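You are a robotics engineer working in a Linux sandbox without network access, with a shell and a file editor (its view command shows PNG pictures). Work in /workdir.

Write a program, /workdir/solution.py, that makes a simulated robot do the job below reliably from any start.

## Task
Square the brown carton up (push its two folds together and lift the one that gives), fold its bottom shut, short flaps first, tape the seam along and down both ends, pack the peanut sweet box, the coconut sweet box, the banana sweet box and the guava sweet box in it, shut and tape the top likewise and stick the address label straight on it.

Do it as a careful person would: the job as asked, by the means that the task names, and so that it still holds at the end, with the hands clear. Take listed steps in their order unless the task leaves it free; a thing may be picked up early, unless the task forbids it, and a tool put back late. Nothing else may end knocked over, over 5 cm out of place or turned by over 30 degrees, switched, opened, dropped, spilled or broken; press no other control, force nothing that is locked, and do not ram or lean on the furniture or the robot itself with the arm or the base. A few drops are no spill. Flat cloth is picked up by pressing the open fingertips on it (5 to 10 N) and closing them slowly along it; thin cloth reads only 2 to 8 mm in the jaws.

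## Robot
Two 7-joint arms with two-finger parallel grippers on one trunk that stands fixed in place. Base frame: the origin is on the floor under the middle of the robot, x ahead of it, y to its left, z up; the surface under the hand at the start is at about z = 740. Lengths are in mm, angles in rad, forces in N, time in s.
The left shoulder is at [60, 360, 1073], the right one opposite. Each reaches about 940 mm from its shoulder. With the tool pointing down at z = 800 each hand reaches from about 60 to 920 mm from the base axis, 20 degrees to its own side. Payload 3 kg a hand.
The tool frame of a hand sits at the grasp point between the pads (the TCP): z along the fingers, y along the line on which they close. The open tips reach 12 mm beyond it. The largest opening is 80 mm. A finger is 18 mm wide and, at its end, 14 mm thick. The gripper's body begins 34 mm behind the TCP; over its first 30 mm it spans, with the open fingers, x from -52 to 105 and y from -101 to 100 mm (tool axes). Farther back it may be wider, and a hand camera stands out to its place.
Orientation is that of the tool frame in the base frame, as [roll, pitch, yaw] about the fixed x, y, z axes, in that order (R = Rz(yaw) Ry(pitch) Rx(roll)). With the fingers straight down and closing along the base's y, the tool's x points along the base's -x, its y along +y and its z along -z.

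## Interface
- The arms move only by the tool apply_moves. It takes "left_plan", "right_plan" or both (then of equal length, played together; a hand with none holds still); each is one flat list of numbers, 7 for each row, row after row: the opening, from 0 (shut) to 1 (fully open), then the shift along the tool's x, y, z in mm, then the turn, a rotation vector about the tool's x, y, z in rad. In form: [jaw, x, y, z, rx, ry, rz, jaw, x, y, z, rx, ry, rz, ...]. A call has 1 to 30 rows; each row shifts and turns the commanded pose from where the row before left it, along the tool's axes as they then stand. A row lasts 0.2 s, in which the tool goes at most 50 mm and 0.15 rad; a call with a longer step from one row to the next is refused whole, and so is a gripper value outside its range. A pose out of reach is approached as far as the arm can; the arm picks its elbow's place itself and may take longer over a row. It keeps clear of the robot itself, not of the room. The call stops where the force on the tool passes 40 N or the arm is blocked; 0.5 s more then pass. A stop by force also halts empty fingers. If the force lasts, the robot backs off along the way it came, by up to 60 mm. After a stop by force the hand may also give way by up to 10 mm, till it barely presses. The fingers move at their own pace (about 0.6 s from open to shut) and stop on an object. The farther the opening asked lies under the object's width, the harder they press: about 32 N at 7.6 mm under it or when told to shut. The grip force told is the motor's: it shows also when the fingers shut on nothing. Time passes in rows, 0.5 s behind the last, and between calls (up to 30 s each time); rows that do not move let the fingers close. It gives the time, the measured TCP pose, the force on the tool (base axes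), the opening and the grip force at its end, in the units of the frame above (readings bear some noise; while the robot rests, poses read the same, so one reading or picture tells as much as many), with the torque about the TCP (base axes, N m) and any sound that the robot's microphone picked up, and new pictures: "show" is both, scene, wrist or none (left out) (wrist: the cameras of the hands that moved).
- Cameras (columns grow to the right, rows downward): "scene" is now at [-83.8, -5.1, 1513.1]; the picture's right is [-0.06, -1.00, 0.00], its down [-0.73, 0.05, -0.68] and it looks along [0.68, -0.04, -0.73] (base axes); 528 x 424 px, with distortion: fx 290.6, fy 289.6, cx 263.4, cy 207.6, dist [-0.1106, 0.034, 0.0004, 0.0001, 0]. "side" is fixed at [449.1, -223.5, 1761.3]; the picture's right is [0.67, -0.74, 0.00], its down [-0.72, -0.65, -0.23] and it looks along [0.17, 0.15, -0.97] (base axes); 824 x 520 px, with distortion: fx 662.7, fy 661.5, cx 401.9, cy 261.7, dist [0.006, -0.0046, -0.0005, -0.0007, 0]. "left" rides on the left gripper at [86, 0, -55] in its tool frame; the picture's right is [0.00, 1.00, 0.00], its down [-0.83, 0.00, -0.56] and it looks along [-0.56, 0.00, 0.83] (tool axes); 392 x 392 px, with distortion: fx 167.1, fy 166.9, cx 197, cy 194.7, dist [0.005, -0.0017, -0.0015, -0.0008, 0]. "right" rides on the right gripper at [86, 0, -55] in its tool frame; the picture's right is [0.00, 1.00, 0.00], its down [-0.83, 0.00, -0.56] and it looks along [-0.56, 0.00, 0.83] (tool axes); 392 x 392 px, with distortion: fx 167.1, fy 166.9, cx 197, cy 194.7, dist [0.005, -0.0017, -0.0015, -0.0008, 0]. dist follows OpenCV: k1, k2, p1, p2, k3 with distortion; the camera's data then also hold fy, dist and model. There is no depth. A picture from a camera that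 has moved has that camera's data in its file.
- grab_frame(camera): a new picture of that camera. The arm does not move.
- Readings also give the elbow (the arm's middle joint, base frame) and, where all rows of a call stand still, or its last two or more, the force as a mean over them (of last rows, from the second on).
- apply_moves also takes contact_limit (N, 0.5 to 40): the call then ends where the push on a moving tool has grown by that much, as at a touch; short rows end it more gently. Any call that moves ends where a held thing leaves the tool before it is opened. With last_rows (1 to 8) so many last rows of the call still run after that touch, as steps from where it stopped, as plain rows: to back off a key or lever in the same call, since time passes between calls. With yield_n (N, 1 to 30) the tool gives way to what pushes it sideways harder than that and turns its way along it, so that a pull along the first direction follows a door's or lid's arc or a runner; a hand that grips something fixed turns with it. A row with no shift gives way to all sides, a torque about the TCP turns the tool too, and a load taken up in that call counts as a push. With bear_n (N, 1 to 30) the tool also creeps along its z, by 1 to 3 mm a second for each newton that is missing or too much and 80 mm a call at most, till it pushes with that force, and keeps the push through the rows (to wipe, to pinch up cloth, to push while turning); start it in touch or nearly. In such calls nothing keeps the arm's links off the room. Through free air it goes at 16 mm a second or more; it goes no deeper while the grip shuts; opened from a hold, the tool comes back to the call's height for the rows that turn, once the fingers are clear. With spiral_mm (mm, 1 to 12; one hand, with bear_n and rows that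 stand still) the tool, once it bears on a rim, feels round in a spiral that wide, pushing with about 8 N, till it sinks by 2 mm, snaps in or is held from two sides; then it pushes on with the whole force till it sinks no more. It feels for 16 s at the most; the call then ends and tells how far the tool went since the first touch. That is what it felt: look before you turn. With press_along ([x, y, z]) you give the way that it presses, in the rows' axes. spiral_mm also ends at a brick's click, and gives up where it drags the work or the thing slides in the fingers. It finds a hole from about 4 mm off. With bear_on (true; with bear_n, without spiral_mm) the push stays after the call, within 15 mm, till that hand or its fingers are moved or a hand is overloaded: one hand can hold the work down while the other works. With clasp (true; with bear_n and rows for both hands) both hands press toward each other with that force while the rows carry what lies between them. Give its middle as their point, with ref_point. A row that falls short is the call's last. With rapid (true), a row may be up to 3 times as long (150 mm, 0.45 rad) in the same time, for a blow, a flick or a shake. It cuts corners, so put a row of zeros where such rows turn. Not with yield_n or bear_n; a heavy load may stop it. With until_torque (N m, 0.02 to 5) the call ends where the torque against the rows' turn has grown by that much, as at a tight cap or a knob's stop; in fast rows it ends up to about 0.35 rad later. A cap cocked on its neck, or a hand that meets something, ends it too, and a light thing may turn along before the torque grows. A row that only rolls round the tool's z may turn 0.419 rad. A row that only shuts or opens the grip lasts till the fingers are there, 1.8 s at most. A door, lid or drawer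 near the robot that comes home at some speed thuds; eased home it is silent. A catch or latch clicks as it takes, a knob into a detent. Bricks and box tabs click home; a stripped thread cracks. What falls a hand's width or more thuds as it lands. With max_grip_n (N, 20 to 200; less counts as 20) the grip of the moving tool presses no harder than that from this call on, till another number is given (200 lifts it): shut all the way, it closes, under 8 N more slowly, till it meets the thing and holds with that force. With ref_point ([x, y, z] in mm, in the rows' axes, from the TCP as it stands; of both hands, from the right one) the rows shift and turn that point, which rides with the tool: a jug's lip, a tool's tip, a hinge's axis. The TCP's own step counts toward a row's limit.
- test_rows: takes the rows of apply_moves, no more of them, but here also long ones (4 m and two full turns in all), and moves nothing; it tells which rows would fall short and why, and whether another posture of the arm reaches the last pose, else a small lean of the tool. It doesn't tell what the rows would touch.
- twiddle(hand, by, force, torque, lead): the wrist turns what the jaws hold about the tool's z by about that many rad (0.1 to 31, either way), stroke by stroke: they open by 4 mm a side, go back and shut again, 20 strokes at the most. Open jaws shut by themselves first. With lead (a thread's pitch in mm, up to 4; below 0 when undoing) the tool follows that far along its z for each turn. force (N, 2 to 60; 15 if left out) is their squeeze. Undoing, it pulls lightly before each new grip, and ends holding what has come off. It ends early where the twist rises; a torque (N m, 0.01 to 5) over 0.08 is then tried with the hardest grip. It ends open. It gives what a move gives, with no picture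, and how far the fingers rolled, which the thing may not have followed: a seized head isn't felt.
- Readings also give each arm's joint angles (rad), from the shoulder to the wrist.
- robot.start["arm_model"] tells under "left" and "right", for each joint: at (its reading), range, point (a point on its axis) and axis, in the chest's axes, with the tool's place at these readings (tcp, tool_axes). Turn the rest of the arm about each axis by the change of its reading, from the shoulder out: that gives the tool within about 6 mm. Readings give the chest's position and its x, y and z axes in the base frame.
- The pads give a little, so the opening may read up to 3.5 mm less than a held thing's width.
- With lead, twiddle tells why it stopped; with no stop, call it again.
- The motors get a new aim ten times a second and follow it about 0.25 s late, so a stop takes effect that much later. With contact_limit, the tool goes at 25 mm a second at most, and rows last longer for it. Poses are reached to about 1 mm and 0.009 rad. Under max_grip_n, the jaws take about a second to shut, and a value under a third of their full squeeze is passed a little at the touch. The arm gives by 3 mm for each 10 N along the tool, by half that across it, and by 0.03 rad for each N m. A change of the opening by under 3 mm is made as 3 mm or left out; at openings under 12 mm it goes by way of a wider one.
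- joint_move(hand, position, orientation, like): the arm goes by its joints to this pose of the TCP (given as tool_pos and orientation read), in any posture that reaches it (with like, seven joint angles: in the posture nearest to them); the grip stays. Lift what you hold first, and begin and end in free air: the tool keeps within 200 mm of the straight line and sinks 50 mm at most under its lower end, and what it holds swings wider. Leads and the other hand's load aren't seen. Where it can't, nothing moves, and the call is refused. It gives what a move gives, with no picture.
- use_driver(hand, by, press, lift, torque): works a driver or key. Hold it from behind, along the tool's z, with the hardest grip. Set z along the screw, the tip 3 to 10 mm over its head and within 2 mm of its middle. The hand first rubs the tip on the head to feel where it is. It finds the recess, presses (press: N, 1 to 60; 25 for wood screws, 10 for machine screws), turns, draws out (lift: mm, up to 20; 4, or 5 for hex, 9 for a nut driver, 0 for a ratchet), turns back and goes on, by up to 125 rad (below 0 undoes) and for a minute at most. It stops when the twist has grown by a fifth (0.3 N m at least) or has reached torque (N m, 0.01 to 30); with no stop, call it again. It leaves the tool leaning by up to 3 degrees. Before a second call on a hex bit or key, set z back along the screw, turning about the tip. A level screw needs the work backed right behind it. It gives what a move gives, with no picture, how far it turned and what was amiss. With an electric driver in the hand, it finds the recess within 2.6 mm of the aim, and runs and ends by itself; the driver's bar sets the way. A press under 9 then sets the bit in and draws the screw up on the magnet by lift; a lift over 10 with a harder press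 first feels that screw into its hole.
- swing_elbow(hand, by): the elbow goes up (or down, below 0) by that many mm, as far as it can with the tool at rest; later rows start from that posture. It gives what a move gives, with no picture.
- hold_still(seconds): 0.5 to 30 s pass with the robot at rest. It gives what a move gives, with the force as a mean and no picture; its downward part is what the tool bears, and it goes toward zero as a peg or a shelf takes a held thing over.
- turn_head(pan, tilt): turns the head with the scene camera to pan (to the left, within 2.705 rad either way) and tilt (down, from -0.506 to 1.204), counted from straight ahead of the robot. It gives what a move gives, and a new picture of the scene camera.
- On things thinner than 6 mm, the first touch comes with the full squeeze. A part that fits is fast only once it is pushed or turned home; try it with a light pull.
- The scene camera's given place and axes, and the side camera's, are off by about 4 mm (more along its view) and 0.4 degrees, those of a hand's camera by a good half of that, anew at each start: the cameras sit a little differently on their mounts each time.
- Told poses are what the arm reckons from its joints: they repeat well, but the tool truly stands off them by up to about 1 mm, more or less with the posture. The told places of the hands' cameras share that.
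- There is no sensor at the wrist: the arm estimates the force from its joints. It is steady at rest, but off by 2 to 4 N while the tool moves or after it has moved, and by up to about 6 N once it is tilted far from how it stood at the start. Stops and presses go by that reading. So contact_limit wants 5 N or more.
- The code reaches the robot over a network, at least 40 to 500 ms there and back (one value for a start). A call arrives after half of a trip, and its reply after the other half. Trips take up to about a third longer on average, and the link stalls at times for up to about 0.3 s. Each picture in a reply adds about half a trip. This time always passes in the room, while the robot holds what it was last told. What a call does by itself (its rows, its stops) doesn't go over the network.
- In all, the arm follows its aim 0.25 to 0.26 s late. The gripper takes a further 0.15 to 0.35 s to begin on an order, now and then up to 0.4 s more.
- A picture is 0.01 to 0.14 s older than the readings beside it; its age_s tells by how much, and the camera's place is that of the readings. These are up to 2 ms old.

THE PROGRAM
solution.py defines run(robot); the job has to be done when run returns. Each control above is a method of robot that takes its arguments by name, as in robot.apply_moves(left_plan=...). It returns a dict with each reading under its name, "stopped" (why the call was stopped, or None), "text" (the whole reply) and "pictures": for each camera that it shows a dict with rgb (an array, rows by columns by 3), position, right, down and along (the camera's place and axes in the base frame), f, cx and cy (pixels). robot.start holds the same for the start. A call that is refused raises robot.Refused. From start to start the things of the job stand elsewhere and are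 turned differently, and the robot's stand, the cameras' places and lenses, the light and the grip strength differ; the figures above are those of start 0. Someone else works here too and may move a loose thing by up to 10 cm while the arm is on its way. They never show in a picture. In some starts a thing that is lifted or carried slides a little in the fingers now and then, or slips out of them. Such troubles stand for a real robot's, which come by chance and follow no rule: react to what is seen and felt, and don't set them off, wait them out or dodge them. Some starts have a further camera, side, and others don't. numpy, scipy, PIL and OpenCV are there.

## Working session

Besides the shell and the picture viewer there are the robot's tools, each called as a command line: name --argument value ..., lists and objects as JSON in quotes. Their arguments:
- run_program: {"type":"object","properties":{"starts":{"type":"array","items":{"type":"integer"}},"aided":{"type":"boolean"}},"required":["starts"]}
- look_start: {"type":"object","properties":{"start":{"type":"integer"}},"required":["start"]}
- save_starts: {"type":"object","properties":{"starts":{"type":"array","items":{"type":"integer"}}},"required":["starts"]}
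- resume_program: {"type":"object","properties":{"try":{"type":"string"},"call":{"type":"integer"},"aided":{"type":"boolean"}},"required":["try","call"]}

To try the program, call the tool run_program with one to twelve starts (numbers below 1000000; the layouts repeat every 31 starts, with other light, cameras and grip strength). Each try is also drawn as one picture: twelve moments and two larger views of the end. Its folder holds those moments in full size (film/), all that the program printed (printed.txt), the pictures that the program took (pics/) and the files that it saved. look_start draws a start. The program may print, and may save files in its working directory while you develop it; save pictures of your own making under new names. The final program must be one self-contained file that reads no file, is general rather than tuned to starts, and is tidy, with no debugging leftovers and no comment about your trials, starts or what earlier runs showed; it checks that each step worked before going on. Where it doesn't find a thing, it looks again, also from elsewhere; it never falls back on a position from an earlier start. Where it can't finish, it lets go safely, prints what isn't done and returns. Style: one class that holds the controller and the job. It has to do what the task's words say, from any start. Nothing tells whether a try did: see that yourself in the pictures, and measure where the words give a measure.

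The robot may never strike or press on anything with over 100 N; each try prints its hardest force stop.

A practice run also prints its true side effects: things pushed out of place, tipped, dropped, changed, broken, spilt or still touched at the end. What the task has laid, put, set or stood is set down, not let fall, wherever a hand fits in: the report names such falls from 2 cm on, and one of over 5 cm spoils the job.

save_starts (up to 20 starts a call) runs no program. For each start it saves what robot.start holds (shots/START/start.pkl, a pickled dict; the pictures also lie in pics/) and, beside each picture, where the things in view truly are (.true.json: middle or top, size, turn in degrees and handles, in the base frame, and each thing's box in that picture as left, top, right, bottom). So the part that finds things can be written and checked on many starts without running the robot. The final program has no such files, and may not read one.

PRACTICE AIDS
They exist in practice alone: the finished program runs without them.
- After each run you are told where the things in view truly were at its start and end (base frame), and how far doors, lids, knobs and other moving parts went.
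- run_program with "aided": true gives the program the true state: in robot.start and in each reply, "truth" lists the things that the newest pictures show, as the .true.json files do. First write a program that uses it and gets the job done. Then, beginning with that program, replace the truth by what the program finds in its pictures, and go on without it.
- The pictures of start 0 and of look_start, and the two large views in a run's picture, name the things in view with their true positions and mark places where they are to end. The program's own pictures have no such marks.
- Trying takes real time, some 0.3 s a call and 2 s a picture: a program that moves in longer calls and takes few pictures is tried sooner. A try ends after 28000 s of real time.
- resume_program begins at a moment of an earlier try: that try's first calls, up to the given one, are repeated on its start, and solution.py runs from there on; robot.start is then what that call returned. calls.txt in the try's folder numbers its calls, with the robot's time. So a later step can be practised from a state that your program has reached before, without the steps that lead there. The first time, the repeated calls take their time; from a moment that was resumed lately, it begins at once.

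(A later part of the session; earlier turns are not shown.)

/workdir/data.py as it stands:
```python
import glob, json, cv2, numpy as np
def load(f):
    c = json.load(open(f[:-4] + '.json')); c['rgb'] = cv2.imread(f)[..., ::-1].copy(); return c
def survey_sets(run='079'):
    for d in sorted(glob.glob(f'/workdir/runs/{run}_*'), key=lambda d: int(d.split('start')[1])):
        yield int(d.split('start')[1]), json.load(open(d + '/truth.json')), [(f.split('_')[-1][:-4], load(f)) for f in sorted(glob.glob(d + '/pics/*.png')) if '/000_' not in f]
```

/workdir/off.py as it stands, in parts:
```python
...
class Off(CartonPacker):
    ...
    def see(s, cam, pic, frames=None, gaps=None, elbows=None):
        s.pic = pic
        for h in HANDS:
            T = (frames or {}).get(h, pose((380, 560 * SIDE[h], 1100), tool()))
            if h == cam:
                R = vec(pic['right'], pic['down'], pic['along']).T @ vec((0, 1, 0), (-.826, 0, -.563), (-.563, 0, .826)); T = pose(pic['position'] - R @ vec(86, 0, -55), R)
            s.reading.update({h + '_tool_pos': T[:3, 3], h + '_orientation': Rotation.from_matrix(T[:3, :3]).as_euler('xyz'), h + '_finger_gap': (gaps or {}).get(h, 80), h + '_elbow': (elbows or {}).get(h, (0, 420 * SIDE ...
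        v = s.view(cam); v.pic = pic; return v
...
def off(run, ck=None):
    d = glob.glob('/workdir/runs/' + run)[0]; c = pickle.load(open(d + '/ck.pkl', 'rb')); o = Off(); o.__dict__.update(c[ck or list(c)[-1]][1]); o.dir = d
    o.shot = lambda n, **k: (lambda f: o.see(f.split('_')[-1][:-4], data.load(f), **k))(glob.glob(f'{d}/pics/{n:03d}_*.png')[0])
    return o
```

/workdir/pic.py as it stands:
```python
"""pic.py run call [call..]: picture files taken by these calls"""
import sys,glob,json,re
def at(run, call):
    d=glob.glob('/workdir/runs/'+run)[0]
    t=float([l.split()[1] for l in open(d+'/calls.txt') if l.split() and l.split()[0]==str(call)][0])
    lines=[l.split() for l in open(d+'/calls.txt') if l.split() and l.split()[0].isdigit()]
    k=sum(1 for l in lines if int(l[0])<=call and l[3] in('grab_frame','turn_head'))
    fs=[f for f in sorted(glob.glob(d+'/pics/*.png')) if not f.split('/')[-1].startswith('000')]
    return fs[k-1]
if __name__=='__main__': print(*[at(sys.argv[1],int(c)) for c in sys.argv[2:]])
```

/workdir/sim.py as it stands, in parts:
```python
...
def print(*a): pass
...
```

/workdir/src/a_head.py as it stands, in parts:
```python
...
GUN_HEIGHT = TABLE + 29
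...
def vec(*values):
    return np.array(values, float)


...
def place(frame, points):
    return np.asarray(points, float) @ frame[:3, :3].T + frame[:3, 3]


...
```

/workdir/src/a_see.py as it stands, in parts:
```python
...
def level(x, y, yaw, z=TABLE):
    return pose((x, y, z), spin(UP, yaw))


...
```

resume_program --try "087_start6" --call 256 --aided true

```text
start 6: the program ran to its end; ended at 595 s after 115 calls; force stops 0; side effects: parcel front bottom is still touched; parcel gun is still touched; picture: runs/089_start6/film.png
truly, at the start (base frame, mm): peanut sweet box middle [636.0, 150.0, 759.0], turned 90.0 degrees; brown carton inside top [718.0, -132.0, 818.0], turned -108.0 degrees; coconut sweet box middle [626.0, 294.0, 757.0], turned 125.0 degrees; banana sweet box middle [717.0, 56.0, 755.0], turned -163.0 degrees; guava sweet box middle [863.0, 96.0, 758.0], turned 143.0 degrees; address label middle [778.0, 274.0, 815.0], turned -83.0 degrees; brown carton back bottom flap middle [629.0, -261.0, 751.0], turned to 0.0 degrees (shut 90.0, open 0.0); brown carton back wall middle [714.0, -288.0, 751.0], turned to 178.0 degrees (shut 90.0, open 0.0); brown carton front bottom flap middle [676.0, -118.0, 742.0], turned to 0.0 degrees (shut 90.0, open 0.0); brown carton left bottom flap middle [690.0, -91.0, 748.0], turned to 0.0 degrees (shut 90.0, open 0.0); label feeder middle [810.0, 278.0, 777.0], turned -83.0 degrees; brown carton back top flap middle [798.0, -316.0, 751.0], turned to 0.0 degrees (shut 90.0, open 0.0); brown carton left wall middle [770.0, -117.0, 748.0], turned to 2.0 degrees (shut 90.0, open 0.0); brown carton front top flap middle [845.0, -174.0, 742.0], turned to 0.0 degrees (shut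 90.0, open 0.0); brown carton left top flap middle [851.0, -144.0, 748.0], turned to 0.0 degrees (shut 90.0, open 0.0)
truly, at the end (base frame, mm): brown carton middle [634.0, -40.0, 866.0], turned 180.0 degrees; peanut sweet box middle [614.0, 149.0, 759.0], turned -180.0 degrees; brown carton inside top [634.0, -117.0, 911.0], turned 180.0 degrees; coconut sweet box middle [612.0, 299.0, 757.0], turned 45.0 degrees; banana sweet box middle [738.0, 100.0, 755.0], turned 45.0 degrees; guava sweet box middle [687.0, 399.0, 758.0], turned 180.0 degrees; address label middle [778.0, 274.0, 815.0], turned -83.0 degrees; brown carton front bottom flap middle [634.0, -79.0, 917.0], turned to 90.2 degrees (shut 90.0, open 0.0); red tape gun middle [420.0, -112.0, 994.0], turned -1.0 degrees; brown carton right bottom flap middle [565.0, -117.0, 913.0], turned to 89.9 degrees (shut 90.0, open 0.0); brown carton left bottom flap middle [702.0, -118.0, 913.0], turned to 89.9 degrees (shut 90.0, open 0.0); brown carton back bottom flap middle [633.0, -156.0, 917.0], turned to 90.2 degrees (shut 90.0, open 0.0); brown carton right wall middle [527.0, -117.0, 866.0], turned to 89.9 degrees (shut 90.0, open 0.0); brown carton left wall middle [741.0, -118.0, 866.0], turned to 89.9 degrees (shut 90.0, open 0.0); brown carton back wall middle [633.0, -194.0, 866.0], turned to 90.1 degrees (shut 90.0, open 0.0); brown carton front top flap middle [634.0, -41.0, 778.0], turned to 1.0 degrees (shut 90.0, open 0.0)
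truly, parts that move: brown carton back bottom flap turns from 90 (shut) to 0 (open) degrees: 0 at the start, -77.1 to 90.3 on the way, 90.2 at the end; brown carton back wall turns from 90 (shut) to 0 (open) degrees: 178 at the start, 45 to 178 on the way, 90.1 at the end; brown carton front bottom flap turns from 90 (shut) to 0 (open) degrees: 0 at the start, -75.6 to 90.3 on the way, 90.2 at the end; brown carton left bottom flap turns from 90 (shut) to 0 (open) degrees: 0 at the start, 0 to 103.5 on the way, 89.9 at the end; brown carton back top flap turns from 90 (shut) to 0 (open) degrees: 0 at the start, -0.7 to 1.6 on the way, 1.2 at the end; brown carton left wall turns from 90 (shut) to 0 (open) degrees: 2 at the start, 2 to 135 on the way, 89.9 at the end; brown carton front top flap turns from 90 (shut) to 0 (open) degrees: 0 at the start, -0.3 to 4.4 on the way, 1 at the end; brown carton left top flap turns from 90 (shut) to 0 (open) degrees: 0 at the start, 0 to 0 on the way, 0 at the end
TROUBLE tape 370 end
```

```bash
cd /workdir; d=$(ls -d runs/* | tail -1); grep -v "see " $d/out.txt | sed -E 's/ k[tB]=.* Fl/ Fl/; s/z=\[.*th=/th=/; s/ Fl.*//' | cut -c1-190
```

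```text
STEP tape call 256 t 434
  #260 carton 0.89 [ 633.   -115.03  867.  ] yaw -0.2 [52. 55. 92. 87.] | err [0.24 1.98 0.74] 0.8 th=90 kB=51 kt=1 fB=50 ft=1 lB=87 lt=0 rB=87
  #274 carton 0.75 [ 631.94 -110.42  867.  ] yaw 0.4 [92. 95. 88. 86.] | err [-0.66  6.87  0.82] 1.2 th=90 kB=90 kt=1 fB=90 lB=90 rB=90 rt=-0
  feel 3.0 2.2960522287057756 1.7999999999999998
  feel 0.0 -0.43230946634457723 1.7000000000000002
  feel -3.0 -2.076671091471212 6.8
  gun up centre [ 0.3 -0.1 -0.5] handle [-93.7 -17.3  -0.9] droop -0.2 [-5.8  3.6 -8.8]
301 (133.5, -48, 0) [132.7  -0.7 -49.9] [-5.6  2.2 -7.5] [0.01, 0.1, 0.03] 21.9 24.5 [0.5 0.1 9.3] []
303 (111.5, -44, 0) [116.8  -0.9 -45.6] [ 0.8  2.6 -9. ] [0.28, -0.73, -0.03] 22.5 24.7 [-1.  -0.5  9.4] ['rip']
  gun far centre [-0.4  0.9  0.3] handle [-92.8 -19.   -1.2] droop -0.9 [ 0.8  2.6 -9. ]
306 (111.5, 3, 0) [114.7  -1.1   1.2] [-1.4  2.4 -8.5] [0.38, -0.57, -0.31] 22.5 24.6 [ 0.  -2.1  8.9] ['rip']
308 (106.5, 12, 0) [107.7   0.   10.4] [-1.7  2.  -7.3] [0.54, -0.24, -0.21] 22.2 25.3 [ 0.6 -2.   9. ] ['rip']
310 (45, 7.5, 0) [44.1  2.7 11.6] [-2.3  1.3  5.2] [0.48, 0.06, -0.02] 21.9 25.0 [ 1.5 -1.7  8.5] ['rip', 'rip']
318 (-108.5, 6, -45) [-109.8   -1.7    4.4] [-5.4  3.1 -4.2] [0.39, -0.28, 0.01] 23.1 24.9 [-2.5  0.9 14. ] ['rip', 'rip', 'rip', 'rip', 'rip', 'rip', 'rip', 'rip']
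  gun corner centre [-1.2  1.9 -0.3] handle [-93.7 -20.9  -0.7] droop -0.3 [-5.4  3.1 -4.2]
321 (-119.5, -1, -50) [-121.    -1.2   -3.4] [-3.9  2.  -7.6] [0.16, 0.19, 0.21] 22.2 24.6 [-3.3  0.6 15.4] []
  gun past centre [ 0.8 -1.9  0.2] handle [-93.3 -16.5  -1.3] droop -0.9 [-3.9  2.  -7.6]
324 (-112.5, -16, -50) [-116.1   -2.1  -19.2] [-9.2  3.  -6.1] [0.07, 0.66, -0.06] 22.2 24.9 [-2.9  0.4 14.9] []
  gun wall centre [ 1.3 -1.3 -0.5] handle [-93.2 -16.1  -0.8] droop -0.2 [-9.2  3.  -6.1]
327 (-112.5, -16, -50) [-116.    -2.1  -19.1] [-9.   3.  -6.5] [0.08, 0.7, -0.05] 22.2 25.2 [-2.4  0.3 14.6] []
329 (-112.5, -44, -50) [-115.5   -1.5  -47.3] [-8.3  3.1 -6.6] [0.18, 0.6, 0.17] 22.2 25.1 [-2.1  0.4 14.7] []
  gun wall centre [ 0.9 -1.4  0. ] handle [-93.7 -16.   -1.4] droop -0.8 [-8.3  3.1 -6.6]
 #331 t=549 : c=[ 633. -118.  866.] x=[-1.    0.01  0.  ] th=89.8
333 (-111.0, -16, -50) [-115.5   -1.9  -20.1] [ -8.6   2.2 -10.5] [0.63, 0.6, -0.19] 22.2 24.8 [-2.2  0.  14.4] []
335 (-111.0, -44, -50) [-115.1   -1.4  -47.5] [-8.8  2.8 -6.2] [0.22, 0.5, 0.0] 22.5 24.5 [-1.9  0.2 14.3] []
  gun wall centre [ 0.4 -1.7  0.1] handle [-93.4 -15.8  -1.4] droop -0.9 [-8.8  2.8 -6.2]
 #337 t=556 : c=[ 633. -118.  866.] x=[-1.    0.01  0.  ] th=89.8
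339 (-109.5, -16, -50) [-115.    -1.1  -20. ] [ -8.4   2.3 -10.8] [0.47, 0.58, -0.25] 22.5 25.0 [-1.6  0.2 14.4] []
341 (-109.5, -44, -50) [-114.5   -1.2  -48. ] [-8.5  2.7 -7.4] [0.28, 0.45, 0.2] 22.5 24.6 [-1.4  0.5 14.8] []
  gun wall centre [ 0.9 -1.9  0.2] handle [-92.9 -16.   -1.3] droop -0.9 [-8.5  2.7 -7.4]
 #343 t=562 : c=[ 633. -118.  866.] x=[-1.    0.01  0.  ] th=89.8
345 (-108.0, -16, -50) [-114.    -0.8  -20.6] [ -9.6   2.1 -11.2] [0.58, 0.77, -0.41] 22.5 24.4 [-1.2  0.4 14.4] []
347 (-108.0, -44, -50) [-113.4   -0.8  -48.6] [-9.   3.  -6.8] [0.11, 0.67, 0.03] 22.5 25.3 [-1.1  0.2 14.3] ['rip']
  gun wall centre [ 0.5 -1.8 -0.3] handle [-92.5 -15.4  -0.8] droop -0.3 [-9.   3.  -6.8]
 #349 t=569 : c=[ 633. -118.  866.] x=[-1.    0.01  0.  ] th=89.8
351 (-106.5, -16, -50) [-112.9   -0.8  -21.4] [ -8.6   1.7 -10.8] [0.45, 0.65, -0.36] 22.5 25.1 [-0.6  0.  13.8] []
353 (-106.5, -44, -50) [-112.7   -0.7  -48.6] [-8.4  3.1 -6.7] [0.0, 0.74, 0.13] 22.5 25.4 [-1.   0.3 14.5] []
  gun wall centre [ 1.4 -2.3 -0.2] handle [-92.3 -15.2  -1.7] droop -0.9 [-8.4  3.1 -6.7]
 #355 t=576 : c=[ 633. -117.  866.] x=[-1.    0.01  0.  ] th=89.9
357 (-104.5, -16, -50) [-110.3   -0.6  -21.1] [ -8.1   1.5 -11.2] [0.46, 0.7, -0.27] 22.8 24.8 [-1.   0.2 14.2] []
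359 (-104.5, -44, -50) [-109.9   -0.4  -48.8] [-9.3  2.6 -6.6] [-0.04, 0.63, 0.11] 22.8 25.2 [-1.   0.2 14.5] []
  gun wall centre [ 1.3 -3.4  0.1] handle [-93.  -14.2  -1.4] droop -0.9 [-9.3  2.6 -6.6]
 #361 t=583 : c=[ 634. -117.  866.] x=[-1.    0.01  0.  ] th=89.9
363 (-102.5, -16, -50) [-108.2   -0.   -21.3] [-8.8  1.8 -9.9] [0.18, 0.65, -0.24] 23.1 24.6 [-0.8  0.4 14.3] []
365 (-102.5, -44, -50) [-107.9    0.2  -49.2] [-8.4  2.6 -6.5] [0.13, 0.66, 0.21] 23.1 25.2 [-0.8  0.2 14.2] ['rip']
  gun wall centre [ 1.7 -2.6 -0.4] handle [-92.5 -13.3  -0.9] droop -0.3 [-8.4  2.6 -6.5]
 #367 t=590 : c=[ 634. -117.  866.] x=[-1.    0.01  0.  ] th=89.9
369 (-133.5, -48, -50) [-136.1   -1.2  -51.8] [-4.4  2.8 -8. ] [0.44, 0.24, 0.01] 23.1 24.8 [-0.6  0.4 14.3] []
  gun free centre [ 1.9 -3.1  0.3] handle [-92.6 -14.1  -1.2] droop -0.9 [-4.4  2.8 -8. ]
TROUBLE tape 370 end
 #371 t=594 trouble: c=[ 634. -117.  866.] x=[-1.    0.01  0.  ] th=89.9
left [632.1 -56.8 933.7] [-0.061, 0.667, 0.716, 1.799, 0.077, 0.545, -1.143]
right [ 380.4 -119.  1008.9] [-0.11, 0.023, 0.185, 2.712, 1.55, 1.693, -0.464]
```

```bash
cd /workdir
cat > /tmp/t6.py <<'E'
exec(open('/workdir/off.py').read())
import pic
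ims=[]
for run,xyz in (('087_start22',(614,-566,10)),('087_start1',(714,-666,10))):
    o=off(run); fs=[f for f in sorted(glob.glob(o.dir+'/pics/*_right.png'))]
    G=level(*xyz,GUN_HEIGHT); best=None
    for f in fs:
        j=json.load(open(f.replace('png','json'))); p=np.array(j['position']); d=place(G,(60,-20,0))-p
        if np.linalg.norm(d)<260 and d@j['along']>0.6*np.linalg.norm(d) and best is None: best=f
    print(best); v=o.see('right',data.load(best)); im=cv2.undistort(v.pic['rgb'],vec((v.pic['f'],0,v.pic['cx']),(0,v.pic['fy'],v.pic['cy']),(0,0,1)),vec(*v.pic['dist']))
    ims.append(cv2.resize(im[20:260,70:310,::-1],None,fx=2,fy=2,interpolation=cv2.INTER_CUBIC))
f=pic.at('089_start6',370); j=json.load(open(f.replace('png','json'))); print(f)
f='/workdir/runs/087_start22/pics/000_side.png'; p=data.load(f); G=level(614,-566,10,GUN_HEIGHT)
xs,ys=np.meshgrid(np.arange(-80,170,.5),np.arange(90,-90,-.5)); P=place(G,np.stack([xs,ys,0*xs],-1))-p['position']; z=P@np.array(p['along'])
im=cv2.remap(p['rgb'],np.float32(p['cx']-.5+p['f']*(P@np.array(p['right']))/z),np.float32(p['cy']-.5+p['f']*(P@np.array(p['down']))/z),cv2.INTER_CUBIC)
ims.append(cv2.copyMakeBorder(im[...,::-1],60,60,0,0,0))
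cv2.imwrite('v/m.png',np.hstack(ims[:1]+ims[2:]))
E
python3 /tmp/t6.py
```

```text
/workdir/runs/087_start22/pics/273_right.png
/workdir/runs/087_start1/pics/280_right.pngTraceback (most recent call last):
  File "/tmp/t6.py", line 12, in <module>
    f=pic.at('089_start6',370); j=json.load(open(f.replace('png','json'))); print(f)
  File "/workdir/pic.py", line 9, in at
    return fs[k-1]
           ~~^^^^^
IndexError: list index out of range
```

View /workdir/v/m.png

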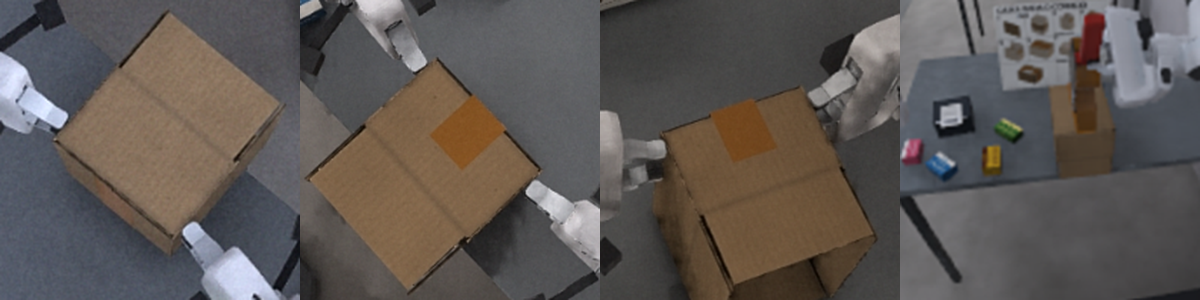

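```bash
cd /workdir && ls && wc -l src/*.py
```

```text
__pycache__
aid.py
data.py
dev.py
dry.py
exp
kin.py
last.sh
lay.py
layouts.pkl
laytab.py
lib.py
m4.py
m5.py
mk
mk.sh
mock.py
mont.py
off.py
pic.py
pics
runs
shots
sim.py
simall.sh
solution.py
src
start0
t1.py
v
vis.py
  198 src/a_head.py
  130 src/a_see.py
  173 src/c_motion.py
  230 src/d_look.py
  194 src/d_square.py
  179 src/e_flaps.py
   54 src/f_late.py
  141 src/g_pack.py
   40 src/h_label.py
    6 src/y_run.py
    4 src/z_tail.py
 1349 total
```

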